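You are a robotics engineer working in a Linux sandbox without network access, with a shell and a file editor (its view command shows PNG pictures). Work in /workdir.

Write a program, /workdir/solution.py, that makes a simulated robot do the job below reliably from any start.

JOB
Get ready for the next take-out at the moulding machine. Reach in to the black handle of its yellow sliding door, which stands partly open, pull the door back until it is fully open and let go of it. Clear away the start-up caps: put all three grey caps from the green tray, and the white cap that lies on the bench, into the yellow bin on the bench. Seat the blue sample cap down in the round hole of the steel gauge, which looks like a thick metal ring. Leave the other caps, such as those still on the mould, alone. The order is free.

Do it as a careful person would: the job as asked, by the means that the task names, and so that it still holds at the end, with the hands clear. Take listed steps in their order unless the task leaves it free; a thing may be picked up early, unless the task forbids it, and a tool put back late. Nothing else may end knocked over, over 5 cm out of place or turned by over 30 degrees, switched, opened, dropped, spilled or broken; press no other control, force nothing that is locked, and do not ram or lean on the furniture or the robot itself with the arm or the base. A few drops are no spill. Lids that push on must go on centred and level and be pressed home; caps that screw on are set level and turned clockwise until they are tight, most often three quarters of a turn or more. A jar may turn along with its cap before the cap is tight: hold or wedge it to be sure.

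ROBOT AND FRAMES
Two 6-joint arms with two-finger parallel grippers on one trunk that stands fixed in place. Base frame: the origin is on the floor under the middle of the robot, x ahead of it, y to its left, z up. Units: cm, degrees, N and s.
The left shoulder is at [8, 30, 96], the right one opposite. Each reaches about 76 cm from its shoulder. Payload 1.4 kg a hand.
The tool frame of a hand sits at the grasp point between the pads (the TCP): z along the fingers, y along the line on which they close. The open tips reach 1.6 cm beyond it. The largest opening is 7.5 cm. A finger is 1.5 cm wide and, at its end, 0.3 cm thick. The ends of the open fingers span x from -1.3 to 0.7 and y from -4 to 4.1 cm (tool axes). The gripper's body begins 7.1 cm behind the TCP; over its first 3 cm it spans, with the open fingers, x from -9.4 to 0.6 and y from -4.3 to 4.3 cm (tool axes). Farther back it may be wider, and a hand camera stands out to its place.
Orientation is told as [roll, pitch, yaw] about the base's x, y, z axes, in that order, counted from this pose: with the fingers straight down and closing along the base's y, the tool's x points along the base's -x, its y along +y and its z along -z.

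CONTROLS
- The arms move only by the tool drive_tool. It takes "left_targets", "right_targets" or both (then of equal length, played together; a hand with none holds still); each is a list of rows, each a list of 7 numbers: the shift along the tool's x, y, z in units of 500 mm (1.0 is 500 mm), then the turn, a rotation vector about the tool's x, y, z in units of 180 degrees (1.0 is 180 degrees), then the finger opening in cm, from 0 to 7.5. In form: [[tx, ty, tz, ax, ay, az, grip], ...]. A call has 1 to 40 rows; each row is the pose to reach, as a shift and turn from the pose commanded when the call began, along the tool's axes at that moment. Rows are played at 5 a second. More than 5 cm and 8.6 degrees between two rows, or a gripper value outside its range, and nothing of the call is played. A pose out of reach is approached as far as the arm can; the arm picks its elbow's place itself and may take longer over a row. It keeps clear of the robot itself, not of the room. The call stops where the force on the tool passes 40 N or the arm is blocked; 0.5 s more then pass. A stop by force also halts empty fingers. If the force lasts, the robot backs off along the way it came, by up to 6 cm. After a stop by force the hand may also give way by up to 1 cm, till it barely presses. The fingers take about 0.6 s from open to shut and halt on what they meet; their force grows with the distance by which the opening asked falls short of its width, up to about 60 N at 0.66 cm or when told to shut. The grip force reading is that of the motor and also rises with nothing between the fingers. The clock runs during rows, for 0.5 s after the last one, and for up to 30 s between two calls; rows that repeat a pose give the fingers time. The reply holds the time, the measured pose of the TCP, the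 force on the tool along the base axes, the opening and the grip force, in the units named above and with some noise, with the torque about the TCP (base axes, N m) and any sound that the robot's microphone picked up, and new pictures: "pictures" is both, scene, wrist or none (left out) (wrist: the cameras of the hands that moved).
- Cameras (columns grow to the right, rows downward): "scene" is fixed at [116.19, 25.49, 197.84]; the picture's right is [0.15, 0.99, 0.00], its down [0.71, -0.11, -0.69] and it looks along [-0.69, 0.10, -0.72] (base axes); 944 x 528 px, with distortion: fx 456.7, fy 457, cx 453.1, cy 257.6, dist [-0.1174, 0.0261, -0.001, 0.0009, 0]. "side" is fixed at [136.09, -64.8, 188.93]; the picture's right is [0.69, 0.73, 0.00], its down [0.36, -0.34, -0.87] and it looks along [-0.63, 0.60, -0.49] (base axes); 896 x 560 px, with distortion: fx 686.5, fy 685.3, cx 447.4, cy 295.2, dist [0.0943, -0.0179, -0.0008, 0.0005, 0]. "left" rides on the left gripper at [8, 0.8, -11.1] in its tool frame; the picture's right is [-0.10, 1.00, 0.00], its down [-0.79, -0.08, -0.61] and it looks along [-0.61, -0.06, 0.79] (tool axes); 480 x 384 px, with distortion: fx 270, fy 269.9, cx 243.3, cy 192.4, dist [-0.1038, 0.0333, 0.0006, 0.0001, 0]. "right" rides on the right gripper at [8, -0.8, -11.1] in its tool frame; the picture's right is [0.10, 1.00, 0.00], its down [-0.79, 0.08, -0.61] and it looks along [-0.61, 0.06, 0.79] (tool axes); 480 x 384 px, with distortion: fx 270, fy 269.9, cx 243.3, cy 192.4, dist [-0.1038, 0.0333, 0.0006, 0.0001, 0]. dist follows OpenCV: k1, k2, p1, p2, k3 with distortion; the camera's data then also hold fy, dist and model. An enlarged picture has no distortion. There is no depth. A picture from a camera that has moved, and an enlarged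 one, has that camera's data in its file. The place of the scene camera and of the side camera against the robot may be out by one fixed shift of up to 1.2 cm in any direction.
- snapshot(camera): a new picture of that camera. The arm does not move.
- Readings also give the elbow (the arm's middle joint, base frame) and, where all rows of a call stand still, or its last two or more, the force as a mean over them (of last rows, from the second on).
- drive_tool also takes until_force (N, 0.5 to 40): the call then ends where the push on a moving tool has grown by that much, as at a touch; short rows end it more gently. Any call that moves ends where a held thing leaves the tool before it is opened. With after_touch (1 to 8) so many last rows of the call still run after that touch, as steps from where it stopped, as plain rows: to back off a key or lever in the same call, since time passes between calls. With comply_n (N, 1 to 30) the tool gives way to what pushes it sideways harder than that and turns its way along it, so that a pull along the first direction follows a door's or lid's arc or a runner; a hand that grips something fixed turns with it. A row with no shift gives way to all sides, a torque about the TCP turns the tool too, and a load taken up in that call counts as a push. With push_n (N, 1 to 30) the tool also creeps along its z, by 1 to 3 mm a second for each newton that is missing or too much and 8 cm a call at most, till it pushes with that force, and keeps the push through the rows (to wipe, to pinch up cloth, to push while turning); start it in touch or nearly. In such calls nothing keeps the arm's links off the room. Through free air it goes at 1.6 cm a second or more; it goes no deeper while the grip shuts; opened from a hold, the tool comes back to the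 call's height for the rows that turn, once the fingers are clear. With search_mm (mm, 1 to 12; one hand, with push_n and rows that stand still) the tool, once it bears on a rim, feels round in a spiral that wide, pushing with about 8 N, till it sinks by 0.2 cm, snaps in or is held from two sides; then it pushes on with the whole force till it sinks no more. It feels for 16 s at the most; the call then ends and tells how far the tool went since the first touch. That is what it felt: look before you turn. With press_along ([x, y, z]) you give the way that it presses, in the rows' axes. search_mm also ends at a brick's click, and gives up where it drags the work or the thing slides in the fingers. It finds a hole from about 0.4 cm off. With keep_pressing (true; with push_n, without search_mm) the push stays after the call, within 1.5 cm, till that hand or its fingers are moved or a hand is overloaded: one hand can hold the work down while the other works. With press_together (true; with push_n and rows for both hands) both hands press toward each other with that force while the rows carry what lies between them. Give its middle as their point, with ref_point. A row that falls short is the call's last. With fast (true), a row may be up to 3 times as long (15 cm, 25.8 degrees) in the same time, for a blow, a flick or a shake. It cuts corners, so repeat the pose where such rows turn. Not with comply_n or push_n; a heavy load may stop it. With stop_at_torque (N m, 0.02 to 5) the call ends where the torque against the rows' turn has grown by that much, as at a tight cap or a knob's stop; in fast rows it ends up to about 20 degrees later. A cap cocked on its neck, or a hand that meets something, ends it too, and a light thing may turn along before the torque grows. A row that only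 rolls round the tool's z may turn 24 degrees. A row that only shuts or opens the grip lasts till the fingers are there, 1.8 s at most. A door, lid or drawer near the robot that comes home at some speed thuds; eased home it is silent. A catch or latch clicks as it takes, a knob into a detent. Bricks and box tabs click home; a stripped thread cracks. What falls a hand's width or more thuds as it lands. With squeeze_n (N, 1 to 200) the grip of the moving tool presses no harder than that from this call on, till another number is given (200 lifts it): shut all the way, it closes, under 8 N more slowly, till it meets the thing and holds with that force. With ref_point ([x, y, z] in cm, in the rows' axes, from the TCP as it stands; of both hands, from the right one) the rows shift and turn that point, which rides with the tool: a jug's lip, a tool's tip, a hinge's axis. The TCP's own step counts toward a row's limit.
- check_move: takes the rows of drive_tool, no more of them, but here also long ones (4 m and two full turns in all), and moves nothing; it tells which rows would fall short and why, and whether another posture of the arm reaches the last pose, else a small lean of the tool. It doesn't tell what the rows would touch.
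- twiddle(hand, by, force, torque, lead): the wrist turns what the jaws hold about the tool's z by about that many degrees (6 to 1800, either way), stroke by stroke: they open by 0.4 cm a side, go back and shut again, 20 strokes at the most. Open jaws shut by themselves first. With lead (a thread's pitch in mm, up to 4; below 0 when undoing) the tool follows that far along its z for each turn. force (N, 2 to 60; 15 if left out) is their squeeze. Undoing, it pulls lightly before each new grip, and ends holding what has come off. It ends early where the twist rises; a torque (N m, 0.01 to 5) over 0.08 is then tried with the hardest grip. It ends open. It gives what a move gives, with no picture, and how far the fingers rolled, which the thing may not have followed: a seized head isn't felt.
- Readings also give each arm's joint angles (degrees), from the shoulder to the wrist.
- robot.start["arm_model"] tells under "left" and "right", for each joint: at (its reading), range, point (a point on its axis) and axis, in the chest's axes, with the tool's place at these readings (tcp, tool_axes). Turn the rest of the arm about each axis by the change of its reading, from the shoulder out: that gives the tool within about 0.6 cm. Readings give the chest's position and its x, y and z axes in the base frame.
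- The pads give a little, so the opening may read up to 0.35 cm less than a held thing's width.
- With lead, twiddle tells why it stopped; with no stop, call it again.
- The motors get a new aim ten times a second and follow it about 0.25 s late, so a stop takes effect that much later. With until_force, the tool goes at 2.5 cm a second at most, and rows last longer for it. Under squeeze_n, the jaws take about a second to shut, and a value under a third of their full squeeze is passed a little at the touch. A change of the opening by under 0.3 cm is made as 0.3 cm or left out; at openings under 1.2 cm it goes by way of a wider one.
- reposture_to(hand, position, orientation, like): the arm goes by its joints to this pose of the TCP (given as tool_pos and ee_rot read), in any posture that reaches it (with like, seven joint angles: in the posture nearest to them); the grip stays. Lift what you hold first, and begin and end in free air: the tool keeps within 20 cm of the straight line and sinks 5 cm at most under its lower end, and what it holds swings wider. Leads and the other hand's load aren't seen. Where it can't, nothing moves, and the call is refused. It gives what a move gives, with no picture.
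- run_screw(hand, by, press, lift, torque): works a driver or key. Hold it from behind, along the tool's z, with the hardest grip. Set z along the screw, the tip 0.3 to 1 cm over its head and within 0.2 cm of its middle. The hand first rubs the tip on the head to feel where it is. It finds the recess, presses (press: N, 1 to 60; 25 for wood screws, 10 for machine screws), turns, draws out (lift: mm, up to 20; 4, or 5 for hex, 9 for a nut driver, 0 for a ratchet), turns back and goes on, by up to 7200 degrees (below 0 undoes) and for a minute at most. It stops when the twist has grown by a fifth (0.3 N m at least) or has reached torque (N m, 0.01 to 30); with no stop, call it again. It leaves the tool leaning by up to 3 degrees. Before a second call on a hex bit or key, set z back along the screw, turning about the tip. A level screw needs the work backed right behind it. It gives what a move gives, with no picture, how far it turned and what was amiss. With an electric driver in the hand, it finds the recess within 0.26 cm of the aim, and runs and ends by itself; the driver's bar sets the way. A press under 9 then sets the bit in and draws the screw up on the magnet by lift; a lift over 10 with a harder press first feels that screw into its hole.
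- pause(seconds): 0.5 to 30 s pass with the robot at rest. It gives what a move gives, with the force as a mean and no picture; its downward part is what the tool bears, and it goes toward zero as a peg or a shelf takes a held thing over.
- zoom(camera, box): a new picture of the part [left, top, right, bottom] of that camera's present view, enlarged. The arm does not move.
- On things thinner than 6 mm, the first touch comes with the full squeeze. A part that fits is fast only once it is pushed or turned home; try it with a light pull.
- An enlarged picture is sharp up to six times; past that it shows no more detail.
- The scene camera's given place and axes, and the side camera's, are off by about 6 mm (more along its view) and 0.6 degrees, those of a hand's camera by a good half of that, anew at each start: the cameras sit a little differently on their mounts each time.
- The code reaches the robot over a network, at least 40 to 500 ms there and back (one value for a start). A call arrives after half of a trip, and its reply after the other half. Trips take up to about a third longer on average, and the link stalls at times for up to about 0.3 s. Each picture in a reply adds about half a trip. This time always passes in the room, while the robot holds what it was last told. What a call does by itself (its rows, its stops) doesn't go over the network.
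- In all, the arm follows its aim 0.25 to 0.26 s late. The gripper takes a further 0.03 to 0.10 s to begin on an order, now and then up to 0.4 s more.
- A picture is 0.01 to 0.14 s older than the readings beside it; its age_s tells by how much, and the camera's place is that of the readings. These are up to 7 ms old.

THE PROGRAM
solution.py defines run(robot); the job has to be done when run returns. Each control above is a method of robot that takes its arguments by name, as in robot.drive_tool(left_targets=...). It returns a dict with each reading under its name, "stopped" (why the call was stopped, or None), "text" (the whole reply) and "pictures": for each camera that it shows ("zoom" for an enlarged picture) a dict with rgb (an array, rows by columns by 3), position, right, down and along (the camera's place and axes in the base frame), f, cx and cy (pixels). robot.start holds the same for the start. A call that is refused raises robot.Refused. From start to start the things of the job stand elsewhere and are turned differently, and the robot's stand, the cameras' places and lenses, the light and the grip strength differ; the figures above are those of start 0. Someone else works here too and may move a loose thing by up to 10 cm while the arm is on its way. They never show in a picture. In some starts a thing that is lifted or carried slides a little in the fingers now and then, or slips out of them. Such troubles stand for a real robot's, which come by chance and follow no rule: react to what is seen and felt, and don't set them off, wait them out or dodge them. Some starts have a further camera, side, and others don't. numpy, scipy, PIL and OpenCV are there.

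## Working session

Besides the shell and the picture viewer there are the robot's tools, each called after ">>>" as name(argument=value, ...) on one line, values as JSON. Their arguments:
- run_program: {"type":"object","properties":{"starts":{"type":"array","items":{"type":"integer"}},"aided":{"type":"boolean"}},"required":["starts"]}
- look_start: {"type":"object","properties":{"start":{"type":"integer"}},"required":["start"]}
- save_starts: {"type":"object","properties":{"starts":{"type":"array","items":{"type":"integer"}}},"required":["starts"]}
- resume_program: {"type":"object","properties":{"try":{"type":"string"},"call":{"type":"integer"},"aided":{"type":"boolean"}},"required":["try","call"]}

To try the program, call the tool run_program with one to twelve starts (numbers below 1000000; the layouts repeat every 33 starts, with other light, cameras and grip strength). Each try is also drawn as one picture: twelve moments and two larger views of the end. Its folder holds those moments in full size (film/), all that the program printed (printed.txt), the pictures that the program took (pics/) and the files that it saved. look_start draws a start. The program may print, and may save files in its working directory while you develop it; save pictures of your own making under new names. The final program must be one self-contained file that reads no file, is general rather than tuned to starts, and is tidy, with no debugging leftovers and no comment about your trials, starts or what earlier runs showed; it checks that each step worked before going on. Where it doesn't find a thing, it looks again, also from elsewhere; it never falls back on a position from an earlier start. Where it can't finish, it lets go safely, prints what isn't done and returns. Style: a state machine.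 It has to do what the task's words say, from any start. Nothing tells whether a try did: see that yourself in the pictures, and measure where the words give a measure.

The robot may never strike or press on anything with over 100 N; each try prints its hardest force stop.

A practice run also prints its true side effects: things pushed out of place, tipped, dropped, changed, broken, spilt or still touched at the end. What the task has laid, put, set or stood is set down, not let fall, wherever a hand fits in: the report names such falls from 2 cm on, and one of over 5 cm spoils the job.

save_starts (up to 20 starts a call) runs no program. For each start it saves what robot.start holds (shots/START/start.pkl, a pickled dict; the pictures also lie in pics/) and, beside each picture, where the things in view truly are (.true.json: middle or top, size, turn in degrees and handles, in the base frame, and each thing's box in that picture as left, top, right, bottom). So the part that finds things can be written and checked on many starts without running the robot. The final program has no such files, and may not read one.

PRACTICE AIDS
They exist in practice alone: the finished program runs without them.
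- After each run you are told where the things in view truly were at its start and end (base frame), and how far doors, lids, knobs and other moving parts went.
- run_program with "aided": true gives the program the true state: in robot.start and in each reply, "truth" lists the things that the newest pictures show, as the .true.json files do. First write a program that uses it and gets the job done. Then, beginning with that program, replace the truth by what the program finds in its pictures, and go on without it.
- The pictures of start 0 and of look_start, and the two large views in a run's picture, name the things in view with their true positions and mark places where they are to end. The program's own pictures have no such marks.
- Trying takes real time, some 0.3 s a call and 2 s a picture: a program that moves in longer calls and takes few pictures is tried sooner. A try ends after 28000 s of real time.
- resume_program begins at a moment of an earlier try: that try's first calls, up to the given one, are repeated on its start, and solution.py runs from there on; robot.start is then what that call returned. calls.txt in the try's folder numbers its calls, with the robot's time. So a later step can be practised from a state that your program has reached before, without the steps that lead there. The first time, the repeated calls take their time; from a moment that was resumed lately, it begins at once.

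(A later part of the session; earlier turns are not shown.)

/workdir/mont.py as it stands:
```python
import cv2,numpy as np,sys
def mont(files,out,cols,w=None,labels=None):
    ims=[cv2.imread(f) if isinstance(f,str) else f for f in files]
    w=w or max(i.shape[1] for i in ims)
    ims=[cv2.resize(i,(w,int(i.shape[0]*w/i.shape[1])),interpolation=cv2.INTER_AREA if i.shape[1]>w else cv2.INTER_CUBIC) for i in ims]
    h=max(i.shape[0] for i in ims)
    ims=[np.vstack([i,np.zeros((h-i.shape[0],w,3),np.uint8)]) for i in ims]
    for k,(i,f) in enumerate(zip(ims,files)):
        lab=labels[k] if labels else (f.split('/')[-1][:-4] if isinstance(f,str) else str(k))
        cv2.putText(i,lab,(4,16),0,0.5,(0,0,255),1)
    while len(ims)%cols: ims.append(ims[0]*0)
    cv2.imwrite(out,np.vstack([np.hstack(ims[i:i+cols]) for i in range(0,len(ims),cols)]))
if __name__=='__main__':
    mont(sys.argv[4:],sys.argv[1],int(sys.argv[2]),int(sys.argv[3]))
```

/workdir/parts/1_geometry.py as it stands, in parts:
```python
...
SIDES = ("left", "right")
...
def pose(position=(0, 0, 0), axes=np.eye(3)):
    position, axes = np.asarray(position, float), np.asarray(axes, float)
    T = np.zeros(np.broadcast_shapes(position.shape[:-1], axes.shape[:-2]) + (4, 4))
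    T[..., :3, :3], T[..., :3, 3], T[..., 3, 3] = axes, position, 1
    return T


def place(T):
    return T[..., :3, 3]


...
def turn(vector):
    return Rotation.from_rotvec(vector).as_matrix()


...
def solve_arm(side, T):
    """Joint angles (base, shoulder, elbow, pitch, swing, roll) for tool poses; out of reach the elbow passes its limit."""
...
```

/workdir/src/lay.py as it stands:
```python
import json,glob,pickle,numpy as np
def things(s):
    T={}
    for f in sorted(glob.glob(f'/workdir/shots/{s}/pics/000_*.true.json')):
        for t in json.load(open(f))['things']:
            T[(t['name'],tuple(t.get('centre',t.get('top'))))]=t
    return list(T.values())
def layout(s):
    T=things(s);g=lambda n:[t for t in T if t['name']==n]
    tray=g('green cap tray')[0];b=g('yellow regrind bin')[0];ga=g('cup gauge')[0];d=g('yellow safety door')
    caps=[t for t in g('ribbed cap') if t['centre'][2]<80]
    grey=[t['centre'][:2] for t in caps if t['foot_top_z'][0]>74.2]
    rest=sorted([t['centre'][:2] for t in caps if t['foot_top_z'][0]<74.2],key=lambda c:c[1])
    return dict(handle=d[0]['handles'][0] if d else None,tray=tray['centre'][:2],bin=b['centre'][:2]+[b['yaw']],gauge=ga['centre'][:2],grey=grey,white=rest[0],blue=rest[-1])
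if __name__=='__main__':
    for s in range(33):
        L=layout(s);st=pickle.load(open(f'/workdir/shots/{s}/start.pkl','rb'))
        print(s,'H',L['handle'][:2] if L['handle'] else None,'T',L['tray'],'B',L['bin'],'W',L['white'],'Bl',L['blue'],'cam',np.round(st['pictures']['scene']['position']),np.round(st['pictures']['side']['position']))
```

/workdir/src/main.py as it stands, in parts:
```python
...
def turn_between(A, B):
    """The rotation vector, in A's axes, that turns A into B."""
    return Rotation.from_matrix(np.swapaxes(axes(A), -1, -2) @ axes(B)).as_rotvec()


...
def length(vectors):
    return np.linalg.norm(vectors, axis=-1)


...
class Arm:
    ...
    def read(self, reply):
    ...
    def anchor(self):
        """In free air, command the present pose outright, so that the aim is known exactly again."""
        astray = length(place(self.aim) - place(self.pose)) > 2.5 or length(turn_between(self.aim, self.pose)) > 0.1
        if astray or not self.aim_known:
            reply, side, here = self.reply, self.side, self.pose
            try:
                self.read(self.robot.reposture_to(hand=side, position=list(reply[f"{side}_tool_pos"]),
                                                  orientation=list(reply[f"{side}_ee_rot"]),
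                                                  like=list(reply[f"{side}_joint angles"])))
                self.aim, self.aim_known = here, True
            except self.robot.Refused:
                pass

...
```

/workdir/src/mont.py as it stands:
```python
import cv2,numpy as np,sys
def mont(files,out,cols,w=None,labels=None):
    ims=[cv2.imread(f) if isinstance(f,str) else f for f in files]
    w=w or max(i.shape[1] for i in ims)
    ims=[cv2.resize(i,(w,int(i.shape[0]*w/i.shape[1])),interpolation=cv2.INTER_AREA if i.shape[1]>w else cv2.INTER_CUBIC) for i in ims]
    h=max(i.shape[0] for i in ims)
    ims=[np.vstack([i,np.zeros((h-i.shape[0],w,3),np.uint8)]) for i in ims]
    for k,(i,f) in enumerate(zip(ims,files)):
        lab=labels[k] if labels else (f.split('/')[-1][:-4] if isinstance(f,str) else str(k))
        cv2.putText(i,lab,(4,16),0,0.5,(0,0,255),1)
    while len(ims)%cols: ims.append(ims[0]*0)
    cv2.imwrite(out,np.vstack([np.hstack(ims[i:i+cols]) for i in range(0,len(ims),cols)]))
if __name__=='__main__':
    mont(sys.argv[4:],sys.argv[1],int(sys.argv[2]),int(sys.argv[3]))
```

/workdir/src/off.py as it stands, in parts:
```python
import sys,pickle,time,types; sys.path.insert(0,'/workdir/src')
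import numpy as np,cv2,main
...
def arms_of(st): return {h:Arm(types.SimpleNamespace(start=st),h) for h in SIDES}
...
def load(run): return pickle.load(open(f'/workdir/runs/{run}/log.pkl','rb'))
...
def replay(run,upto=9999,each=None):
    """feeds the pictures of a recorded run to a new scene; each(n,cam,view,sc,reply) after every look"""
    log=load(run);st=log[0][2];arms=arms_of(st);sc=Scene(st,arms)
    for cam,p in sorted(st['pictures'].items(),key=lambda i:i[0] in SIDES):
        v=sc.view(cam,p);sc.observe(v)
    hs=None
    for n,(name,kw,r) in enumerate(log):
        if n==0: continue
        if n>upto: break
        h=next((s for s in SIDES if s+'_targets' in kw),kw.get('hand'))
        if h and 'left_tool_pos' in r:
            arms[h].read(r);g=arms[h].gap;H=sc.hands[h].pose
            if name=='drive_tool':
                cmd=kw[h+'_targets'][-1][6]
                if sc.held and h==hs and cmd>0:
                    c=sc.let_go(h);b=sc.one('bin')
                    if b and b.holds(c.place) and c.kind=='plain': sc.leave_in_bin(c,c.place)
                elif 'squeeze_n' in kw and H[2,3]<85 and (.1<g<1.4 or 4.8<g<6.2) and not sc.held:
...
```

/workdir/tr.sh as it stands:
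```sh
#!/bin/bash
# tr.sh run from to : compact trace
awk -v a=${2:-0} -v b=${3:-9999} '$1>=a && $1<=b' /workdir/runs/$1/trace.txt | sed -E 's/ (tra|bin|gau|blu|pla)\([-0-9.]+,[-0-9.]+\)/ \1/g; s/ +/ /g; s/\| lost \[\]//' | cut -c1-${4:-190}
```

```bash
cd /workdir; export OMP_NUM_THREADS=1 OPENBLAS_NUM_THREADS=1; cat > /tmp/d3.py <<'E'
import sys; sys.path.insert(0,'/workdir/src')
from off import *
log=load(sys.argv[1]);arms=arms_of(log[0][2]);aim={h:arms[h].pose for h in SIDES}
for n,(name,kw,r) in enumerate(log):
    if not n: continue
    h=next((s for s in SIDES if s+'_targets' in kw),kw.get('hand'))
    if not h: continue
    before=arms[h].pose
    arms[h].read(r)
    if name=='reposture_to': aim[h]=before
    else:
        row=np.array(kw[h+'_targets'][-1]);aim[h]=aim[h]@pose(row[:3]*50,turn(row[3:6]*np.pi))
        if r['stopped']: aim[h]=arms[h].pose
    q=solve_arm(h,aim[h])
    print(n,name[:5],h[0],len(kw.get(h+'_targets',[])),'t %.1f'%r['time'],'dp',place(aim[h]-arms[h].pose),'dq',q-arms[h].joints,'q',np.round(arms[h].joints),r['text'][:r['text'].find('time')][:100])
E
python3 /tmp/d3.py 026_start141 | awk '$1<90' | cut -c1-200; cat parts/1_geometry.py | sed -n 1,150p
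```

```text
1 repos r 0 t 8.3 dp [-0.01  0.01  0.  ] dq [ 0.03 -0.02  0.03 -0.01  0.   -0.07] q [-0. 27. 93. 60.  1. -0.] 
2 drive r 20 t 13.0 dp [-0.13 -0.03  0.4 ] dq [-0.13 -0.47 -0.06 -0.35 -0.21  0.16] q [-50. -10.  80.  61.  -0.   0.] 
3 repos l 0 t 13.9 dp [-0.01 -0.02  0.  ] dq [ 0.    0.07 -0.09  0.12 -0.1   0.1 ] q [  0.  27.  93.  60.   0.   0.] 
4 drive l 20 t 18.7 dp [-0.13  0.07  0.4 ] dq [-0.27 -0.41 -0.23  0.2   0.62 -0.26] q [-31. -12.  95.  66.  59. -56.] 
6 drive l 17 t 24.0 dp [ 0.36  0.06 -0.31] dq [ 0.25  0.9  -0.87 -0.2  -0.36  0.27] q [-17.  51.  52.  48.   0.  -4.] 
8 drive l 6 t 27.7 dp [ 0.11 -0.38 -0.54] dq [-0.25  0.75 -0.02 -1.1  -0.26  0.26] q [-17.  64.  50.  26.  -3.  -0.] 
10 drive l 7 t 31.1 dp [-0.    0.23  0.67] dq [ 0.22 -0.63 -0.29  0.6   0.12 -0.25] q [-16.  51.  52.  49.  -2.  -1.] 
12 drive l 6 t 34.8 dp [-0.1  -0.21 -0.94] dq [-0.19  1.17 -0.39 -0.25 -0.17  0.31] q [-17.  64.  50.  25.  -3.  -0.] 
13 drive l 4 t 36.4 dp [-0.17 -0.06 -0.7 ] dq [-0.12  0.49  0.38 -0.42  0.11 -0.23] q [-22.  70.  42.  21.   3.  -7.] 
15 drive l 10 t 40.2 dp [-0.23 -0.15 -0.78] dq [-0.23  0.75 -0.   -0.26  0.18 -0.16] q [-22.  79.  33.  25.   4.  -7.] 
16 drive l 5 t 42.8 dp [-0.43 -0.05 -0.69] dq [-0.25  0.52 -0.06  0.66  0.32 -0.24] q [-22.  79.  33.  24.   4.  -7.] 
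17 drive l 7 t 45.0 dp [ 0.34 -0.18  1.18] dq [-0.01 -0.82 -0.35 -0.09 -0.07 -0.02] q [-22.  71.  43.  20.   4.  -7.] 
18 drive l 10 t 50.3 dp [ 0.06 -0.37  1.34] dq [-0.14 -1.21 -0.05  0.07 -0.5   0.53] q [-37.  66.  47.  24.  -7.   4.] 
20 drive l 11 t 54.1 dp [ 0.03  0.11 -0.67] dq [ 0.12  0.82 -0.21 -0.36 -0.16  0.26] q [-37.  71.  50.  16.  -8.   5.] 
21 drive l 4 t 56.2 dp [ 0.1   0.18 -0.7 ] dq [ 0.22  0.9  -0.31 -0.33 -0.23  0.33] q [-37.  71.  50.  16.  -8.   5.] 
22 drive l 8 t 58.7 dp [ 0.32 -0.24  1.53] dq [-0.01 -1.12 -0.58  0.32  0.03 -0.01] q [-37.  67.  48.  23.  -8.   5.] 
23 drive l 28 t 69.9 dp [-0.36  0.11 -0.03] dq [ 0.12 -0.72  0.62  0.13  0.23 -0.3 ] q [  0. -10.  79.  60.   0.   0.] 
24 drive r 36 t 77.9 dp [ 0.06  0.15 -0.47] dq [ 0.09  0.75 -0.37 -0.18  0.03 -0.17] q [35. 52. 50. 45.  1. -3.] 
26 drive r 6 t 81.4 dp [ 0.34 -0.2  -0.47] dq [-0.24  0.54  0.26 -1.22 -0.4   0.42] q [33. 65. 50. 20. -5.  4.] 
28 drive r 10 t 85.0 dp [-0.07 -0.32 -0.96] dq [-0.17  0.75  0.48 -0.7  -0.2   0.23] q [33. 69. 52. 14. -6.  4.] 
29 drive r 5 t 87.5 dp [-0.2  -0.46 -0.87] dq [-0.24  0.66  0.04  0.52 -0.05  0.09] q [33. 69. 52. 12. -6.  4.] 
30 drive r 7 t 89.7 dp [ 0.4   0.11  1.64] dq [-0.08 -1.29 -0.41  0.25 -0.11  0.01] q [33. 66. 50. 19. -6.  4.] 
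31 drive r 14 t 94.2 dp [ 0.06 -0.21  0.99] dq [-0.31 -0.89 -0.25  0.24  0.41 -0.22] q [ 9. 48. 52. 40. -2.  0.] 
33 drive r 9 t 99.3 dp [ 0.01  0.29 -0.14] dq [ 0.21  0.57 -0.91  0.56  0.17 -0.28] q [ 10.  65.  35.  24.  -2. -29.] 
35 drive r 16 t 104.3 dp [-0.16  0.14 -0.59] dq [ 0.13  1.88 -3.07  2.11 -0.02  0.12] q [ 10.  80.  27.  22.  -1. -29.] 
36 drive r 4 t 106.1 dp [-0.14  0.13 -0.56] dq [ 0.11  1.65 -2.6   1.74  0.03  0.1 ] q [ 10.  80.  26.  23.  -1. -29.] 
37 drive r 17 t 110.2 dp [-0.07  0.06 -0.81] dq [ 0.12  1.46 -1.78  1.42 -0.22 -0.15] q [ 10.  66.  33.  24.  -1. -29.] 
39 drive r 17 t 121.2 dp [-0.16  0.18  0.81] dq [ 0.16 -0.96  0.22  0.08  0.22  0.21] q [39. 53. 52. 37.  0. -3.] 
41 drive r 7 t 124.8 dp [ 0.3  -0.16 -0.49] dq [-0.21  1.02 -0.9  -0.09 -0.33  0.5 ] q [38. 69. 46. 11. -7.  4.] 
43 drive r 10 t 128.2 dp [-0.07 -0.28 -1.02] dq [-0.13  0.97 -0.05 -0.23 -0.13  0.27] q [38. 74. 46.  6. -8.  4.] 
44 drive r 2 t 129.4 dp [ 0.    0.21 -0.4 ] dq [ 0.07  0.84 -0.69 -0.26  0.28 -0.05] q [38. 74. 46.  6. -7.  4.] 
45 drive r 5 t 131.9 dp [-0.15  0.03 -0.69] dq [ 0.05  0.74 -0.16 -0.19  0.15  0.05] q [38. 75. 45.  6. -7.  4.] 
46 drive r 7 t 134.1 dp [ 0.26  0.25  1.7 ] dq [ 0.05 -1.32 -0.25  0.09 -0.12  0.08] q [38. 71. 43. 12. -7.  4.] 
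47 drive r 17 t 139.3 dp [-0.12 -0.14  0.76] dq [-0.12 -0.74 -0.26  0.64  0.03 -0.11] q [ 9. 48. 52. 40. -2.  1.] 
49 drive r 10 t 144.6 dp [ 0.22 -0.19 -0.52] dq [-0.26  0.63  0.11 -0.91  0.39 -0.1 ] q [  8.  62.  39.  20.  15. -26.] 
51 drive r 17 t 149.5 dp [-0.06 -0.17 -0.89] dq [-0.15  0.85  0.04 -0.48  0.12 -0.24] q [  8.  76.  35.  16.  16. -26.] 
52 drive r 4 t 151.3 dp [-0.02 -0.17 -0.79] dq [-0.17  0.83 -0.06 -0.47  0.16 -0.24] q [  8.  76.  35.  16.  16. -26.] 
53 drive r 17 t 155.4 dp [ 0.12 -0.08  1.38] dq [-0.18 -1.36  0.6  -0.76  0.33  0.36] q [  8.  64.  38.  20.  16. -26.] 
55 drive r 12 t 164.6 dp [-0.09  0.14  0.61] dq [ 0.28 -0.45 -0.53  0.64 -0.36  0.28] q [24. 48. 53. 57. -1.  0.] 
57 drive r 6 t 168.5 dp [ 0.12 -0.05  0.62] dq [-0.16 -1.05  1.02 -1.14  0.24 -0.05] q [20. 47. 83. 10. -1. -1.] 
59 drive r 10 t 172.0 dp [-0.15 -0.31 -0.76] dq [-0.22  0.78  0.12 -0.22 -0.17  0.31] q [20. 52. 86.  2. -1. -1.] 
60 drive r 5 t 174.5 dp [-0.17 -0.31 -0.68] dq [-0.22  0.64  0.17 -0.14 -0.17  0.32] q [20. 52. 86.  1. -1. -1.] 
61 drive r 7 t 176.6 dp [ 0.48  0.09  1.25] dq [-0.07 -0.85 -0.99  0.75 -0.06  0.12] q [20. 47. 84.  8. -1. -1.] 
62 drive r 10 t 179.4 dp [ 0.05 -0.22 -0.56] dq [-0.22  0.5   0.15 -0.11 -0.06  0.19] q [ 9. 50. 40. 51. -2.  0.] 
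63 drive r 3 t 180.7 dp [ 0.07  0.01  1.15] dq [-0.07 -1.87  1.54 -1.46  0.24 -0.04] q [ 9. 48. 50. 43. -2.  0.] 
65 drive r 11 t 186.1 dp [-0.02  0.2  -0.54] dq [ 0.23  0.68 -0.37  0.14 -0.24 -0.23] q [ 11.  66.  34.  19. -18. -36.] 
67 drive r 17 t 191.0 dp [-1.08 -0.05 -2.91] dq [ 0.01  1.97 -0.39  2.83  0.54  0.14] q [ 11.  81.  25.  16. -17. -36.] 
68 drive r 4 t 192.8 dp [-1.04 -0.03 -2.46] dq [-0.01  1.83 -1.09  3.56  0.62  0.25] q [ 11.  81.  26.  16. -17. -36.] 
69 drive r 18 t 197.1 dp [ 1.09  0.24  1.22] dq [ -0.14   4.95 -14.81  12.98   0.69   0.21] q [ 12.  57.  58.  -7. -19. -37.] 
71 drive r 16 t 206.5 dp [ 0.8  -0.13  2.49] dq [ -0.62   5.9  -16.33  13.33   0.99  -0.37] q [10. 42. 68. 51. -2.  1.] 
73 repos r 0 t 208.9 dp [ 0.02 -0.03  0.05] dq [-0.04 -0.08  0.04 -0.06 -0.02  0.06] q [10. 42. 68. 51. -2.  1.] 
74 drive r 6 t 210.8 dp [ 0.07 -0.1   0.69] dq [-0.07 -1.05  0.45 -0.24 -0.1  -0.18] q [ 5. 38. 99.  2. -1. -1.] 
76 drive r 10 t 214.3 dp [-0.3   0.04 -0.7 ] dq [ 0.15  0.72  0.34 -0.44 -0.11 -0.38] q [  6.  43. 102.  -6.  -1.  -1.] 
77 drive r 5 t 216.8 dp [-0.26  0.01 -0.61] dq [ 0.06  0.68  0.07 -0.02 -0.01 -0.15] q [  6.  43. 102.  -6.  -1.  -1.] 
78 drive r 7 t 219.0 dp [ 0.4   0.08  1.02] dq [ 0.04 -0.89 -0.6   0.45 -0.01  0.09] q [  6.  37. 100.   2.  -1.  -1.] 
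79 drive r 3 t 221.4 dp [ 0.39  0.08  1.02] dq [ 0.07 -0.69 -1.01  0.85 -0.07  0.04] q [ 6. 34. 98.  7. -1. -1.] 
80 drive r 7 t 223.6 dp [-0.01  0.33 -0.52] dq [ 0.26  0.57 -0.05 -0.08  0.19  0.01] q [ 9. 47. 51. 42. -1. -1.] 
82 drive r 7 t 228.8 dp [ 0.15  0.28 -0.68] dq [ 0.26  0.69  0.24 -0.91 -0.15 -0.12] q [ 10.  58.  41.  26.  -4. -20.] 
84 drive r 17 t 233.9 dp [-1.18 -0.37 -2.78] dq [-0.18  1.21  1.61  0.95  0.16  0.09] q [ 10.  69.  42.  18.  -3. -20.] 
85 drive r 4 t 235.9 dp [-1.37 -0.37 -3.11] dq [-0.15  1.49  1.34  1.68  0.12  0.2 ] q [ 10.  69.  42.  17.  -3. -20.] 
86 drive r 18 t 240.3 dp [ 1.19  0.13  0.97] dq [ -0.03   8.3  -20.19  15.39  -0.19  -0.04] q [ 10.  50.  58.   9.  -4. -21.] 
88 drive r 31 t 248.3 dp [ 2.3   0.67  3.69] dq [  7.88   8.14 -17.29  11.56  -8.56   2.59] q [-58. -19.  98.  49.   9.  -2.] 
89 drive r 10 t 251.0 dp [ 2.17  0.43  4.1 ] dq [  8.     5.61 -14.54   9.76  -8.59   1.5 ] q [-66. -25. 112.  39.  17.  -4.] 
"""Get the moulding machine ready for the next take-out.

The robot pulls the sliding door fully open, sets the start-up caps down in the
yellow bin and seats the blue sample cap in the gauge.  One Kalman filter holds
the places of the things together with the errors of the hands and cameras, and
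every picture updates it.  Grasps and ways are searched against a model of the
arm, and a state machine (class Job) runs the steps and checks each of them.

Units: cm, N and s; joint angles and headings in degrees, other turns in radians.
Poses are 4 x 4 matrices, and most functions take whole stacks of them.
"""
from collections import Counter
from functools import lru_cache
from itertools import combinations, product
from typing import NamedTuple

import cv2
import numpy as np
from scipy.spatial import ConvexHull
from scipy.spatial.transform import Rotation

SIDES = ("left", "right")
UP = np.array([0.0, 0.0, 1.0])
BENCH = 74.0                                # height of the bench top
WORK_AREA = (22.0, 88.0, -40.0, 72.0)       # x and y limits of where things are sought


# ----------------------------------------------------------------------------- poses

def pose(position=(0, 0, 0), axes=np.eye(3)):
    position, axes = np.asarray(position, float), np.asarray(axes, float)
    T = np.zeros(np.broadcast_shapes(position.shape[:-1], axes.shape[:-2]) + (4, 4))
    T[..., :3, :3], T[..., :3, 3], T[..., 3, 3] = axes, position, 1
    return T


def place(T):
    return T[..., :3, 3]


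def axes(T):
    return T[..., :3, :3]


def inverse(T):
    back = np.swapaxes(axes(T), -1, -2)
    return pose(-(back @ place(T)[..., None])[..., 0], back)


def carry(T, points):
    """Rows of points, taken from the frame T into its parent's frame."""
    return points @ np.swapaxes(axes(T), -1, -2) + place(T)[..., None, :]


def turn(vector):
    return Rotation.from_rotvec(vector).as_matrix()


def turn_between(A, B):
    """The rotation vector, in A's axes, that turns A into B."""
    return Rotation.from_matrix(np.swapaxes(axes(A), -1, -2) @ axes(B)).as_rotvec()


def spin(axis, degrees):
    """Rotation matrices about the x (0), y (1) or z (2) axis."""
    angle = np.radians(degrees)
    i, j = (axis + 1) % 3, (axis + 2) % 3
    R = np.zeros(np.shape(angle) + (3, 3))
    R[..., axis, axis], R[..., i, i], R[..., j, j] = 1, np.cos(angle), np.cos(angle)
    R[..., j, i], R[..., i, j] = np.sin(angle), -np.sin(angle)
    return R


def shifted(T, by):
    return pose(place(T) + by, axes(T))


def between(A, B, shares):
    """Poses on the straight way from A to B."""
    shares = np.asarray(shares, float)[:, None]
    return pose(place(A) + shares * (place(B) - place(A)), axes(A) @ turn(shares * turn_between(A, B)))


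def length(vectors):
    return np.linalg.norm(vectors, axis=-1)


def tilt(T):
    """How far a frame's z axis is from upright, in degrees."""
    return np.degrees(np.arccos(np.clip(T[..., 2, 2], -1, 1)))


# ----------------------------------------------------------------------------- the arm's build

FINGERS_DOWN = np.diag([-1.0, 1.0, -1.0])
SHOULDER = {"left": np.array([6.0, 30.0, 96.0]), "right": np.array([6.0, -30.0, 96.0])}
SHOULDER_OFFSET, UPPER_ARM, FOREARM, WRIST, HAND, HAND_OFFSET = 2.0, 26.40, 25.22, 7.40, 16.63, 4.40
FOREARM_BEND = 13.76
JOINT_LOW = np.array([-148.0, -88.0, 16.0, -86.0, -88.0, -118.0])
JOINT_HIGH = np.array([148.0, 118.0, 175.0, 86.0, 88.0, 118.0])
WIDEST = 7.5


def hand_axes(heading, lean):
    """Tool axes with a level closing line and the fingers leaning forward from straight down."""
    return spin(2, heading) @ spin(1, -np.asarray(lean)) @ FINGERS_DOWN


def solve_arm(side, T):
    """Joint angles (base, shoulder, elbow, pitch, swing, roll) for tool poses; out of reach the elbow passes its limit."""
    wrist = place(T) - HAND * T[..., :3, 2] - HAND_OFFSET * T[..., :3, 0] - SHOULDER[side]
    base = np.degrees(np.arctan2(wrist[..., 1], wrist[..., 0]))
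    R = spin(2, -base) @ axes(T)
    pitch = (np.degrees(np.arctan2(R[..., 0, 2], R[..., 2, 2])) + 70) % 360 - 70
    swing = np.degrees(np.arcsin(np.clip(R[..., 1, 2], -1, 1)))
    R = spin(1, -pitch) @ R
    roll = np.degrees(np.arctan2(-R[..., 0, 1], R[..., 0, 0]))
    out = length(wrist[..., :2]) - SHOULDER_OFFSET - WRIST * np.sin(np.radians(pitch))
    up = wrist[..., 2] - WRIST * np.cos(np.radians(pitch))
    cosine = (out ** 2 + up ** 2 - UPPER_ARM ** 2 - FOREARM ** 2) / (2 * UPPER_ARM * FOREARM)
    bend, excess = np.arccos(np.clip(cosine, -1, 1)), np.degrees(np.sqrt(2 * np.maximum(cosine - 1, 0)))
    shoulder = np.degrees(np.arctan2(out, up) - np.arctan2(FOREARM * np.sin(bend), UPPER_ARM + FOREARM * np.cos(bend)))
    elbow = np.degrees(bend) + FOREARM_BEND
    return np.stack([base, shoulder, elbow - excess, pitch - shoulder - elbow, swing, roll], -1)


def joint_room(q):
    """Degrees left to the nearest joint limit.  Near the straight arm, each cm of spare reach counts as 5 degrees."""
    room, bend = np.minimum(q - JOINT_LOW, JOINT_HIGH - q), q[..., 2] - FOREARM_BEND
    room[..., 2] = np.minimum(bend * np.abs(bend) / 100, JOINT_HIGH[2] - q[..., 2])
    return room.min(-1)


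def tool_pose(side, q):
    """The tool pose for joint angles."""
    base, shoulder, elbow, pitch, swing, roll = np.moveaxis(q, -1, 0)
    slopes = np.radians(np.stack([shoulder, shoulder + elbow - FOREARM_BEND, shoulder + elbow + pitch], -1))
    out, up = (part(slopes) @ (UPPER_ARM, FOREARM, WRIST) for part in (np.sin, np.cos))
    plane = spin(2, base)
    R = plane @ spin(1, shoulder + elbow + pitch) @ spin(0, -swing) @ spin(2, roll)
    hinge = SHOULDER[side] + (SHOULDER_OFFSET + out)[..., None] * plane[..., 0] + up[..., None] * UP
    return pose(hinge + HAND * R[..., 2] + HAND_OFFSET * R[..., 0], R)


def link_balls(side, q):
    """The centres of balls that cover the arm's links."""
    base, shoulder, elbow, pitch = np.moveaxis(q, -1, 0)[:4]
    plane = spin(2, base)

    def along(angle):
```

```bash
cd /workdir; export OMP_NUM_THREADS=1 OPENBLAS_NUM_THREADS=1; cat > /tmp/d4.py <<'E'
import sys,glob; sys.path.insert(0,'/workdir/src')
from off import *
for f in sorted(glob.glob('/workdir/runs/02[46]_*/log.pkl')):
  run=f.split('/')[-2]
  log=load(run);arms=arms_of(log[0][2]);aim={h:arms[h].pose for h in SIDES};rows=[]
  for n,(name,kw,r) in enumerate(log):
    if not n: continue
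    h=next((s for s in SIDES if s+'_targets' in kw),kw.get('hand'))
    if not h: continue
    before=arms[h].pose
    arms[h].read(r)
    if name=='reposture_to': aim[h]=before
    else:
        row=np.array(kw[h+'_targets'][-1]);aim[h]=aim[h]@pose(row[:3]*50,turn(row[3:6]*np.pi))
        if r['stopped']: aim[h]=arms[h].pose
    rows.append((n,name[0],length(place(aim[h]-arms[h].pose)),np.degrees(length(turn_between(aim[h],arms[h].pose))),arms[h].pose[2,3],length(arms[h].force)))
  k=0
  while k<len(rows):
    if rows[k][2]>2.4:
        j=k
        while j<len(rows) and rows[j][2]>2.4: j+=1
        sel=rows[k:j+2] if j-k<7 else rows[k:k+1]+rows[j-3:j+2]
        print(run,'z%.0f'%rows[k][4],' | '.join('%d%s %.1f %.1f° F%.0f'%(x[0],x[1],x[2],x[3],x[5]) for x in sel));k=j
    k+=1
E
python3 /tmp/d4.py | cut -c1-230
```

```text
024_start67 z124 138d 2.5 3.8° F23 | 176d 3.2 10.7° F20 | 177d 3.5 12.6° F23 | 178d 3.8 14.7° F28 | 179d 0.5 2.5° F7 | 180d 0.2 0.5° F4
024_start69 z121 134d 2.5 4.5° F19 | 173d 4.3 9.1° F26 | 174d 4.7 10.0° F29 | 175d 5.1 11.1° F29 | 176d 0.6 1.2° F4 | 177d 0.4 0.7° F2
024_start70 z121 162d 2.7 5.4° F19 | 200d 4.0 10.3° F18 | 201d 4.8 11.9° F23 | 202d 5.2 12.5° F27 | 203d 0.5 1.4° F3 | 204d 0.3 0.5° F3
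024_start71 z122 195d 2.5 4.6° F19 | 232d 3.1 8.8° F22 | 233d 3.5 9.8° F27 | 234d 3.9 11.2° F29 | 235d 0.4 1.2° F5 | 236d 0.2 0.3° F2
024_start72 z78 82d 2.5 2.7° F5 | 83d 2.8 3.6° F4 | 84d 3.1 4.4° F6 | 85d 0.2 0.3° F9 | 86d 1.3 1.2° F2
024_start72 z121 158d 2.5 5.1° F15 | 194d 3.7 9.8° F21 | 195d 4.1 11.1° F26 | 196d 4.5 12.4° F29 | 197d 0.2 0.2° F6 | 198d 0.2 0.3° F2
024_start73 z85 74d 8.3 2.4° F28 | 75d 8.4 3.3° F24 | 76d 8.5 3.5° F25 | 77d 0.6 0.3° F9 | 78d 0.4 0.4° F3
024_start73 z85 85d 8.8 2.9° F26 | 86d 8.9 2.3° F26 | 87d 9.1 2.3° F26 | 88d 0.9 1.7° F6 | 89d 0.6 0.8° F7
024_start73 z123 186d 2.5 5.0° F20 | 225d 4.5 9.4° F26 | 226d 4.9 10.3° F29 | 227d 5.3 11.0° F33 | 228d 0.5 1.2° F3 | 229d 0.5 1.2° F2
024_start74 z80 53d 2.7 1.6° F9 | 54d 2.8 1.4° F6 | 55d 0.6 0.7° F16 | 57d 0.5 1.0° F5
024_start74 z123 155d 2.6 5.5° F20 | 192d 3.3 8.9° F19 | 193d 4.1 10.2° F26 | 194d 4.5 11.2° F30 | 195d 0.4 1.3° F4 | 196d 0.2 0.6° F2
024_start76 z122 245d 2.4 4.5° F17 | 282d 4.0 9.5° F27 | 283d 4.4 10.4° F26 | 284d 4.8 11.5° F31 | 285d 0.5 1.2° F5 | 286d 0.3 0.5° F2
024_start77 z84 78d 9.3 12.0° F20 | 79d 9.4 12.7° F21 | 80d 9.6 13.3° F20 | 81d 0.5 0.5° F2 | 82d 0.3 0.3° F6
024_start77 z122 328d 2.7 5.5° F19 | 368d 4.7 11.1° F25 | 369d 5.1 11.9° F28 | 370d 5.5 13.1° F30 | 371d 0.4 1.0° F3 | 372d 0.4 0.9° F2
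024_start78 z78 114d 2.5 2.1° F9 | 116d 0.3 0.4° F5 | 117d 0.3 0.2° F2
024_start78 z124 134d 2.4 5.4° F19 | 171d 4.0 9.9° F25 | 172d 4.4 10.7° F28 | 173d 4.7 11.6° F29 | 174d 0.5 1.4° F2 | 175d 0.3 0.7° F1
024_start79 z78 127d 3.9 6.5° F7 | 129d 0.3 0.6° F2 | 130d 0.9 1.1° F3
024_start79 z78 138d 4.0 6.0° F8 | 140d 0.3 0.6° F2 | 141d 0.9 1.1° F2
024_start79 z123 189d 2.5 5.0° F15 | 223d 3.1 10.0° F21 | 224d 3.9 12.8° F20 | 225d 4.2 14.0° F26 | 226d 0.3 1.7° F4 | 227d 0.4 2.1° F1
024_start81 z76 107d 2.8 1.0° F9 | 108d 0.2 0.1° F2 | 109d 0.9 0.9° F2
024_start81 z123 125d 2.4 3.3° F18 | 163d 3.1 9.0° F20 | 164d 3.8 11.0° F26 | 165d 4.2 12.2° F30 | 166d 0.4 1.2° F1 | 167d 0.3 1.0° F3
026_start101 z123 104d 2.6 4.9° F17 | 141d 3.5 11.6° F20 | 142d 3.9 13.0° F24 | 143d 4.2 14.1° F28 | 144d 0.3 1.5° F5 | 145d 0.2 0.9° F1
026_start108 z84 68d 3.3 3.5° F4 | 69d 2.2 2.4° F4 | 70d 1.1 1.0° F10
026_start118 z123 112d 2.8 5.4° F20 | 151d 4.3 12.0° F29 | 152d 4.6 12.9° F30 | 153d 4.9 13.5° F33 | 154d 0.5 1.7° F5 | 155d 0.3 0.6° F2
026_start124 z80 91d 3.7 3.6° F8 | 93d 0.3 0.2° F5 | 94d 1.3 1.2° F2
026_start134 z123 106d 2.4 4.8° F16 | 142d 3.5 10.1° F22 | 143d 3.9 11.6° F24 | 144d 4.3 13.7° F26 | 145d 0.3 1.0° F2 | 146d 0.3 1.0° F1
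026_start141 z84 67d 3.1 4.4° F3 | 68d 2.7 4.3° F3 | 69d 1.7 3.1° F9 | 71d 2.6 3.0° F3
026_start141 z89 71d 2.6 3.0° F3 | 73r 0.1 0.1° F1 | 74d 0.7 0.9° F5
026_start141 z84 84d 3.0 3.8° F12 | 85d 3.4 4.5° F0 | 86d 1.5 3.5° F9 | 88d 4.4 4.2° F2
026_start141 z114 88d 4.4 4.2° F2 | 89d 4.7 4.2° F4 | 90d 4.7 4.2° F3 | 91r 0.0 0.1° F1 | 92d 0.1 0.2° F4
026_start141 z79 110d 3.7 3.2° F6 | 112d 0.1 0.0° F13 | 113d 0.1 0.1° F6
026_start141 z79 121d 4.1 4.1° F12 | 123d 0.4 0.7° F13 | 124d 1.4 1.0° F6
026_start141 z79 133d 4.8 5.6° F7 | 135d 0.2 0.4° F9 | 136d 1.6 1.4° F5
026_start141 z78 156d 2.8 2.9° F6 | 158d 0.2 0.2° F3 | 159d 0.3 0.3° F0
026_start154 z122 105d 2.5 4.9° F18 | 143d 3.7 8.5° F25 | 144d 4.1 9.6° F27 | 145d 4.5 10.6° F30 | 146d 0.4 1.2° F5 | 147d 0.3 0.5° F2
026_start157 z79 132d 2.6 2.8° F6 | 134d 0.2 0.2° F2 | 135d 0.2 0.2° F5
026_start161 z121 183d 3.1 6.5° F29 | 184d 3.5 6.9° F33 | 185d 0.5 0.7° F4 | 186d 0.4 0.7° F0
026_start174 z84 84d 3.3 3.7° F9 | 85d 3.5 4.1° F6 | 86d 1.5 2.9° F7 | 88d 3.9 4.0° F5
026_start174 z114 88d 3.9 4.0° F5 | 89d 4.1 3.6° F5 | 90d 4.1 3.6° F3 | 91r 0.1 0.0° F1 | 92d 0.1 0.5° F8
026_start190 z79 103d 2.7 3.1° F5 | 105d 0.1 0.2° F10 | 106d 0.2 0.1° F2
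026_start194 z78 118d 2.7 2.5° F11 | 120d 0.2 0.1° F4 | 121d 0.2 0.3° F4
026_start194 z121 172d 2.4 5.1° F24 | 173d 2.8 5.8° F28 | 174d 3.2 6.6° F33 | 175d 0.3 1.0° F4 | 176d 0.2 0.6° F2
```

```bash
cd /workdir; export OMP_NUM_THREADS=1 OPENBLAS_NUM_THREADS=1; cat > /tmp/d5.py <<'E'
import sys; sys.path.insert(0,'/workdir/src')
from off import *
log=load(sys.argv[1]);arms=arms_of(log[0][2]);aim={h:arms[h].pose for h in SIDES};want=list(map(int,sys.argv[2:]))
for n,(name,kw,r) in enumerate(log):
    if not n: continue
    h=next((s for s in SIDES if s+'_targets' in kw),kw.get('hand'))
    if not h: continue
    before=arms[h].pose
    arms[h].read(r)
    if name=='reposture_to': aim[h]=before
    else:
        if n in want:
            print(n,r['text'][:600])
            for row in np.array(kw[h+'_targets']):
                T=aim[h]@pose(row[:3]*50,turn(row[3:6]*np.pi));print('   ',place(T),solve_arm(h,T),row[6])
        row=np.array(kw[h+'_targets'][-1]);aim[h]=aim[h]@pose(row[:3]*50,turn(row[3:6]*np.pi))
        if r['stopped']: aim[h]=arms[h].pose
E
python3 /tmp/d5.py 026_start141 84 86; ./tr.sh 026_start141 60 88 200
```

```text
84 time: 233.9
left_tool_pos: [39.75, 30.17, 117.52]
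left_ee_rot: [0.0, -50.4, 0.5]
left_wrist_force: [0.2, 0.6, -1.0]
left_wrist_torque: [0.01, -0.04, -0.01]
left_finger_gap: 1.52
left_finger_force: 0.0
left_joint angles: [-0.2, -10.4, 0.0, 79.7, 60.3, 90.2, 0.2]
left_elbow: [3.2, 30.01, 122.0]
right_tool_pos: [73.14, -20.47, 84.08]
right_ee_rot: [-25.8, -46.0, 39.9]
right_wrist_force: [11.6, 1.9, 3.5]
right_wrist_torque: [0.04, 0.19, 0.05]
right_finger_gap: 0.35
right_finger_force: 22.4
right_joint angles: [10.1, 69.2, 0.0, 41.7, 17.9, 93.2, -20.2]
right_elbow: [32.28, -25.31, 105.4]
right join
    [ 72.08 -20.7   93.05] [ 10.24  59.76  40.92  26.06  -3.64 -20.54] 0.0
    [ 72.08 -20.69  92.43] [ 10.21  60.27  41.06  25.84  -3.52 -20.44] 0.0
    [ 72.08 -20.67  91.79] [ 10.18  60.9   41.01  25.74  -3.37 -20.34] 0.0
    [ 72.16 -20.68  91.22] [ 10.15  61.65  40.64  25.67  -3.32 -20.28] 0.0
    [ 72.23 -20.69  90.58] [ 10.11  62.52  40.17  25.63  -3.26 -20.23] 0.0
    [ 72.05 -20.75  89.53] [ 10.07  63.58  39.68  26.35  -3.2  -20.17] 0.0
    [ 71.94 -20.79  88.51] [ 10.04  65.05  38.35  27.48  -3.16 -20.15] 0.0
    [ 71.95 -20.81  87.57] [ 10.01  66.67  36.77  28.36  -3.12 -20.13] 0.0
    [ 71.95 -20.84  86.63] [  9.98  68.41  34.93  29.38  -3.09 -20.1 ] 0.0
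    [ 72.02 -20.83  85.47] [  9.98  68.61  37.27  26.68  -3.08 -20.1 ] 0.0
    [ 72.   -20.83  84.58] [  9.98  68.79  38.94  24.84  -3.08 -20.1 ] 0.0
    [ 71.99 -20.83  83.75] [  9.98  69.07  40.29  23.21  -3.08 -20.1 ] 0.0
    [ 71.98 -20.83  82.98] [  9.98  69.42  41.34  21.81  -3.08 -20.1 ] 0.0
    [ 71.97 -20.83  82.31] [  9.98  69.78  42.15  20.63  -3.08 -20.1 ] 0.0
    [ 71.96 -20.84  81.74] [  9.98  70.13  42.76  19.68  -3.08 -20.1 ] 0.0
    [ 71.96 -20.84  81.3 ] [  9.98  70.43  43.19  18.95  -3.08 -20.1 ] 0.0
    [ 71.96 -20.84  81.3 ] [  9.98  70.43  43.19  18.95  -3.08 -20.1 ] 0.0
86 time: 240.3
left_tool_pos: [39.75, 30.17, 117.52]
left_ee_rot: [0.0, -50.4, 0.5]
left_wrist_force: [-0.5, -0.5, -0.4]
left_wrist_torque: [0.02, -0.04, -0.04]
left_finger_gap: 1.52
left_finger_force: 0.1
left_joint angles: [-0.2, -10.4, 0.0, 79.7, 60.3, 90.2, 0.2]
left_elbow: [3.2, 30.01, 122.0]
right_tool_pos: [72.12, -20.56, 95.92]
right_ee_rot: [-36.2, -55.1, 48.1]
right_wrist_force: [8.5, 0.7, 0.7]
right_wrist_torque: [0.03, 0.05, 0.03]
right_finger_gap: 1.52
right_finger_force: 0.1
right_joint angles: [10.3, 50.5, 0.0, 58.3, 8.9, 93.5, -20.5]
right_elbow: [27.98, -26.0, 112.78]
right joint
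    [ 72.73 -20.65  83.61] [ 10.05  68.99  42.38  18.56  -3.17 -20.18] 1.5
    [ 73.5  -20.47  85.91] [ 10.11  67.97  40.82  18.5   -3.26 -20.27] 1.5
    [ 73.49 -20.47  86.46] [ 10.11  67.71  40.09  19.49  -3.26 -20.27] 1.5
    [ 73.47 -20.47  87.11] [ 10.11  67.45  39.11  20.72  -3.26 -20.27] 1.5
    [ 73.46 -20.47  87.85] [ 10.11  67.24  37.87  22.19  -3.26 -20.27] 1.5
    [ 73.44 -20.48  88.65] [ 10.11  67.11  36.3   23.88  -3.26 -20.27] 1.5
    [ 73.42 -20.48  89.45] [ 10.11  67.17  34.32  25.84  -3.26 -20.27] 1.5
    [ 73.27 -20.5   89.  ] [ 10.11  68.55  31.88  28.07  -3.26 -20.27] 1.5
    [ 73.48 -20.47  91.07] [ 10.14  65.9   33.88  26.48  -3.34 -20.32] 1.5
    [ 73.45 -20.47  91.97] [ 10.17  64.38  35.37  25.61  -3.44 -20.37] 1.5
    [ 73.42 -20.47  92.87] [ 10.19  63.01  36.61  24.88  -3.53 -20.42] 1.5
    [ 73.4  -20.47  93.72] [ 10.22  61.88  37.38  24.45  -3.61 -20.47] 1.5
    [ 73.38 -20.47  94.53] [ 10.24  60.99  37.75  24.3   -3.64 -20.52] 1.5
    [ 73.36 -20.46  95.26] [ 10.26  60.22  37.99  24.21  -3.66 -20.56] 1.5
    [ 73.34 -20.45  95.91] [ 10.27  59.57  38.13  24.16  -3.68 -20.57] 1.5
    [ 73.32 -20.44  96.46] [ 10.29  59.06  38.2   24.15  -3.7  -20.59] 1.5
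    [ 73.31 -20.43  96.89] [ 10.3   58.67  38.23  24.15  -3.71 -20.6 ] 1.5
    [ 73.31 -20.43  96.89] [ 10.3   58.67  38.23  24.15  -3.71 -20.6 ] 1.5
 61 177 deliver right
 64 181 look tra bin*(75.9,-21.0)err(-0.15,-0.10)  inbin 0 held True [0.44 2.69 1.41] tilt 1
 66 186 look bin*(76.1,-20.9)err(0.06,0.04)  inbin 1 held True [0.44 2.69 1.4 ] tilt 39
 67 191 release right [ 76.43 -23.95 82.72] [21, 46, -36] gap 0.31 cap z 80.08 tilt 37
 70 197 look bin  inbin 1
 70 197 find_start_up_cap right
 70 197 pick_start_up_cap right
 72 206 look tra gau pla*(57.5,-22.7)err(0.10,-0.07)  inbin 1
 75 211 look tra pla*(57.3,-22.8)err(-0.06,-0.16)  inbin 1
 78 219 deliver right
 81 224 look tra bin*(75.9,-20.9)err(-0.22,0.01)  inbin 1 held True [0.48 2.69 1.46] tilt 1
 83 229 look tra bin*(75.9,-20.9)err(-0.20,0.02)  inbin 1 held True [0.5 2.7 1.32] tilt 21
 84 234 release right [ 72.99 -20.7 82.89] [21, 46, -15] gap 0.35 cap z 80.94 tilt 18
 87 240 look bin  inbin 1
 87 240 find_start_up_cap right
 87 240 pick_sample right
 88 248 SETBACK the hand is held back [ 25.95 -55.56 112.56] gap 1.52
 88 248 recover right
```

```bash
cd /workdir; sed -n 150,262p parts/1_geometry.py; cat /tmp/q5.py; python3 mont.py v/m.png 3 480 runs/026_start141/ov/036.jpg runs/026_start141/ov/038.jpg runs/026_start141/ov/054.jpg runs/026_start141/ov/070.jpg runs/026_start141/ov/083.jpg runs/026_start141/ov/087.jpg 2>&1 | tail -1; ls runs/026_start141/ov | tr '\n' ' '
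```

```text
    def along(angle):
        return (plane @ spin(1, angle))[..., 2]

    root = SHOULDER[side] + SHOULDER_OFFSET * plane[..., 0]
    middle = root + UPPER_ARM * along(shoulder)
    knee = middle + 7.5 * along(shoulder + elbow - 55)
    wrist = middle + FOREARM * along(shoulder + elbow - FOREARM_BEND)
    hinge = wrist + WRIST * along(shoulder + elbow + pitch)
    links = ((root, middle, 6), (knee, wrist, 6), (wrist, hinge, 2), (hinge, hinge + 6 * axes(tool_pose(side, q))[..., 2], 3))
    balls = [a + (b - a) * (k + 1) / n for a, b, n in links for k in range(n)]
    return np.stack(balls + [root, knee, hinge - 5 * along(shoulder + elbow + pitch + 90)], -2)


LINK_RADIUS = np.array([4.5] * 13 + [4.0, 3.5, 3.5, 3.5] + [5.5, 4.5, 4.5])


def block(xs, ys, zs):
    return np.array([(x, y, z) for x in xs for y in ys for z in zs], float)


def hand_parts(gap, camera=False):
    """The gripper as convex pieces, each given by its corners in the tool frame."""
    g = gap / 2
    sections = [block((0.7, back), (g, g + thick), (z,)) for z, back, thick in
                ((1.6, -0.4, 0.25), (-1.0, -3.0, 0.67), (-3.2, -5.2, 1.56), (-4.8, -9.3, 2.25), (-6.0, -9.3, 2.4))]
    finger = [np.vstack(pair) for pair in zip(sections, sections[1:])]
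    wide = max(g + 2.4, 4.6)
    parts = finger + [part * (1, -1, 1) for part in finger]
    parts += [block((0.7, -9.4), (-wide, wide), (-5.6, -7.0)), block((0.3, -9.4), (-4.6, 4.6), (-7.0, -8.3)),
              block((-1.5, -7.3), (-3.2, 3.2), (-8.3, -14.0))]
    if camera:
        parts += [block((7.0, 10.2), (-2.4, 2.4), (-9.8, -13.5)), block((-1.5, 7.0), (-1.6, 1.6), (-9.8, -12.6))]
    return parts


@lru_cache(maxsize=None)
def hand_points(gap):
    """Points spread over the gripper and its camera, for testing clearances."""
    points = np.vstack([part for part in hand_parts(gap, camera=True)] +
                       [np.linspace(a, b, int(length(b - a) / 0.4) + 2)
                        for part in hand_parts(gap, camera=True) for a, b in combinations(part, 2)])
    cell = np.where(points[:, 2:] > -1.1, 0.5, np.where(points[:, 2:] > -6.1, 1.1, 1.8))
    return points[np.unique(np.c_[np.round(points / cell), cell], axis=0, return_index=True)[1]]


# ----------------------------------------------------------------------------- shapes of the things

RIM, FOOT, DARK, PAINT = range(4)


class Edges:
    """Points on the visible edges of a shape, each with its direction, outward normal, band width and kind."""

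    def __init__(self, rows):
        rows = np.vstack(rows)
        self.points, self.tangents, self.normals = rows[:, 0:3], rows[:, 3:6], rows[:, 6:9]
        self.widths, self.kinds = rows[:, 9], rows[:, 10].astype(int)


class Vessel(Edges):
    """An open vessel with upright walls, whose plan is a rounded rectangle or a circle."""

    def __init__(self, half, corner, wall, height, floor, count, lines):
        self.half, self.corner, self.wall, self.height, self.floor = np.array(half), corner, wall, height, floor
        self.round = corner == half[0]
        self.plan, self.outward = self.outline(count)
        super().__init__([np.c_[self.plan - inset * self.outward + z * UP, np.cross(UP, self.outward), self.outward,
                                np.tile((width, kind), (count, 1))] for inset, z, width, kind in lines])

    def outline(self, count):
        normals = spin(2, np.arange(0.5, 361))[..., 0]
        points = np.sign(normals) * np.r_[self.half - self.corner, 0] + self.corner * normals
        way = np.r_[0, np.cumsum(length(np.diff(points, axis=0)))]
        at = (np.arange(count) + 0.5) * way[-1] / count
        return [np.stack([np.interp(at, way, column) for column in table.T], 1) for table in (points, normals)]

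    def beyond(self, points):
        """How far points lie outside the outer wall, seen from above."""
        x = np.abs(points[..., 0]) - (self.half[0] - self.corner)
        y = np.abs(points[..., 1]) - (self.half[1] - self.corner)
        return np.hypot(np.maximum(x, 0), np.maximum(y, 0)) + np.minimum(np.maximum(x, y), 0) - self.corner

    def aside(self, points):
        """Distance, seen from above, of points from the wall of a box or from the whole of a round thing."""
        beyond = self.beyond(points)
        return beyond if self.round else np.abs(beyond + self.wall / 2) - self.wall / 2

    def clearance(self, points):
        aside, above = self.aside(points), points[..., 2] - self.height
        return np.hypot(np.maximum(aside, 0), np.maximum(above, 0)) + np.minimum(np.maximum(aside, above), 0)


CAP = Vessel((2.85, 2.85), 2.85, 0.2, 2.6, 0.15, 48, [(0.11, 2.6, 0.12, RIM), (0.03, 0.05, 0, FOOT)])
GAUGE = Vessel((4.6, 4.6), 4.6, 1.7, 2.0, 0.45, 56, [(0.06, 1.97, 0, RIM), (1.62, 1.97, 0, RIM), (0, 0.05, 0, FOOT)])
TRAY = Vessel((14.73, 10.76), 1.39, 0.6, 3.5, 0.4, 120, [(0.3, 3.5, 0.6, RIM), (0.23, 0.1, 0, FOOT)])
BIN = Vessel((10.18, 8.21), 1.35, 0.6, 10.0, 0.4, 96, [(0.3, 10.0, 0.6, RIM), (0.2, 0.1, 0, FOOT)])
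CAP_POINTS = np.vstack([CAP.plan[::3], CAP.plan[::3] + CAP.height * UP, CAP.plan[::6] / 2])
MIDDLE = CAP.height / 2 * UP[None]


def finger_edges(gap):
    """The outlines of the two fingers as the hand's camera sees them."""
    g, rows = gap / 2, []
    depths = np.linspace(1.3, -4.6, 14)
    thickness = np.interp(-depths, (-1.5, -0.5, 1.0, 2.5, 4.0, 5.0), (0.235, 0.424, 0.669, 1.26, 1.9, 2.3))
    lines = [(np.c_[np.full(14, 0.7), g + thickness, depths], (0, 1, 0)),
             (np.linspace((-0.6, g - 0.063, 1.3), (-5.0, g + 0.261, -3.1), 14), (0, -1, 0)),
             (np.linspace((0.7, g + 0.12, 1.5), (0.7, g + 0.18, 1.5), 3), (0, 0, 1))]
    for points, normal in lines:
        tangents = np.gradient(points, axis=0)
        row = np.c_[points, tangents / length(tangents)[:, None], np.tile((*normal, 0, DARK), (len(points), 1))]
        rows += [row, row * ((1, -1, 1) * 3 + (1, 1))]
    return Edges(rows)
import sys;sys.path.insert(0,'/workdir/src')
from off import *
for s in map(int,sys.argv[1:]):
    sc=true_scene(s);t=time.time();box=sc.one('bin');o=[]
    for cap in sorted(sc.all('plain'),key=lambda c:length(c.place-sc.one('tray').place)):
        options=[]
        for side in sorted(SIDES, key=lambda side: length(SHOULDER[side] - cap.place)):
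            planner = Planner(sc, side)
            for wish, grip in product(((15.0, 0.3), (38.0, 2.0)), PINCHES):
                cost, heading, lean = planner.grasp(cap, grip, *wish)
                if cost < 45 and not (options and min(options)[0] < 7):
                    held=inverse(grip.pose(np.zeros(3), heading, lean))
                    drop,T = planner.drop(held, grip.released)
                    options.append((cost + min(drop, 55 - lean / 8), side, grip, lean,drop,T,held))
        c,side,grip,l,drop,T,held=min(options,key=lambda o:o[0]);m=carry(T@held,MIDDLE)[0]
        sc.things.remove(cap);sc.things.append(cap);sc.leave_in_bin(cap,m)
        o.append('%s%+d c%.0f d%.0f l%d>%d fall %.1f at %s'%(side[0],np.sign(grip.aside),c,drop,l,angles(T)[1],m[2]-75.7,np.round(cap.own[:3,3],1)))
    print(s,round(time.time()-t),'\n   '+'\n   '.join(o),flush=True)
AttributeError: 'NoneType' object has no attribute 'shape'
000_0.jpg 000_1.jpg 000_2.jpg 000_3.jpg 007.jpg 009.jpg 011.jpg 014.jpg 019.jpg 025.jpg 027.jpg 032.jpg 034.jpg 038.jpg 040.jpg 042.jpg 048.jpg 050.jpg 054.jpg 056.jpg 058.jpg 064.jpg 066.jpg 070.jpg 072.jpg 075.jpg 081.jpg 083.jpg 087.jpg 093.jpg 094.jpg 096.jpg 098.jpg 103.jpg 105.jpg 107.jpg 111.jpg 115.jpg 117.jpg 119.jpg 122.jpg 126.jpg 128.jpg 130.jpg 134.jpg 138.jpg 143.jpg 145.jpg 150.jpg 152.jpg 154.jpg 157.jpg 161.jpg 163.jpg 215.jpg 216.jpg 
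```

```bash
cd /workdir; python3 mont.py v/m.png 3 480 runs/026_start141/ov/{038,054,064,070,081,087}.jpg; ./tr.sh 026_start141 0 60 160 | grep -E "release|deliver|set_aside"; export OMP_NUM_THREADS=1 OPENBLAS_NUM_THREADS=1; python3 /tmp/q5.py 9
```

```text
 17 45 deliver left
 17 45 set_aside left
 20 54 release left [ 55.93 -10.42 76.57] [-46, 44, 0] gap 0.43 cap z 75.56 tilt 3
 30 90 deliver right
 35 104 release right [ 74.44 -20.22 79.79] [29, 44, -20] gap 0.35 cap z 77.82 tilt 22
 46 134 deliver right
 51 150 release right [ 74.02 -18.27 80.11] [36, 51, -8] gap 0.43 cap z 78.52 tilt 10
9 13 
   l+1 c50 d2938 l39>32 fall 98.3 at [ 6.4  4.5  0.4]
   r+1 c21 d20 l42>47 fall 2.3 at [-2.9 -0.4  0.4]
   r+1 c30 d26 l49>57 fall 3.2 at [-5.8  1.2  3. ]
   r+1 c29 d29 l37>59 fall 3.2 at [ 2.9 -0.   0.4]
```

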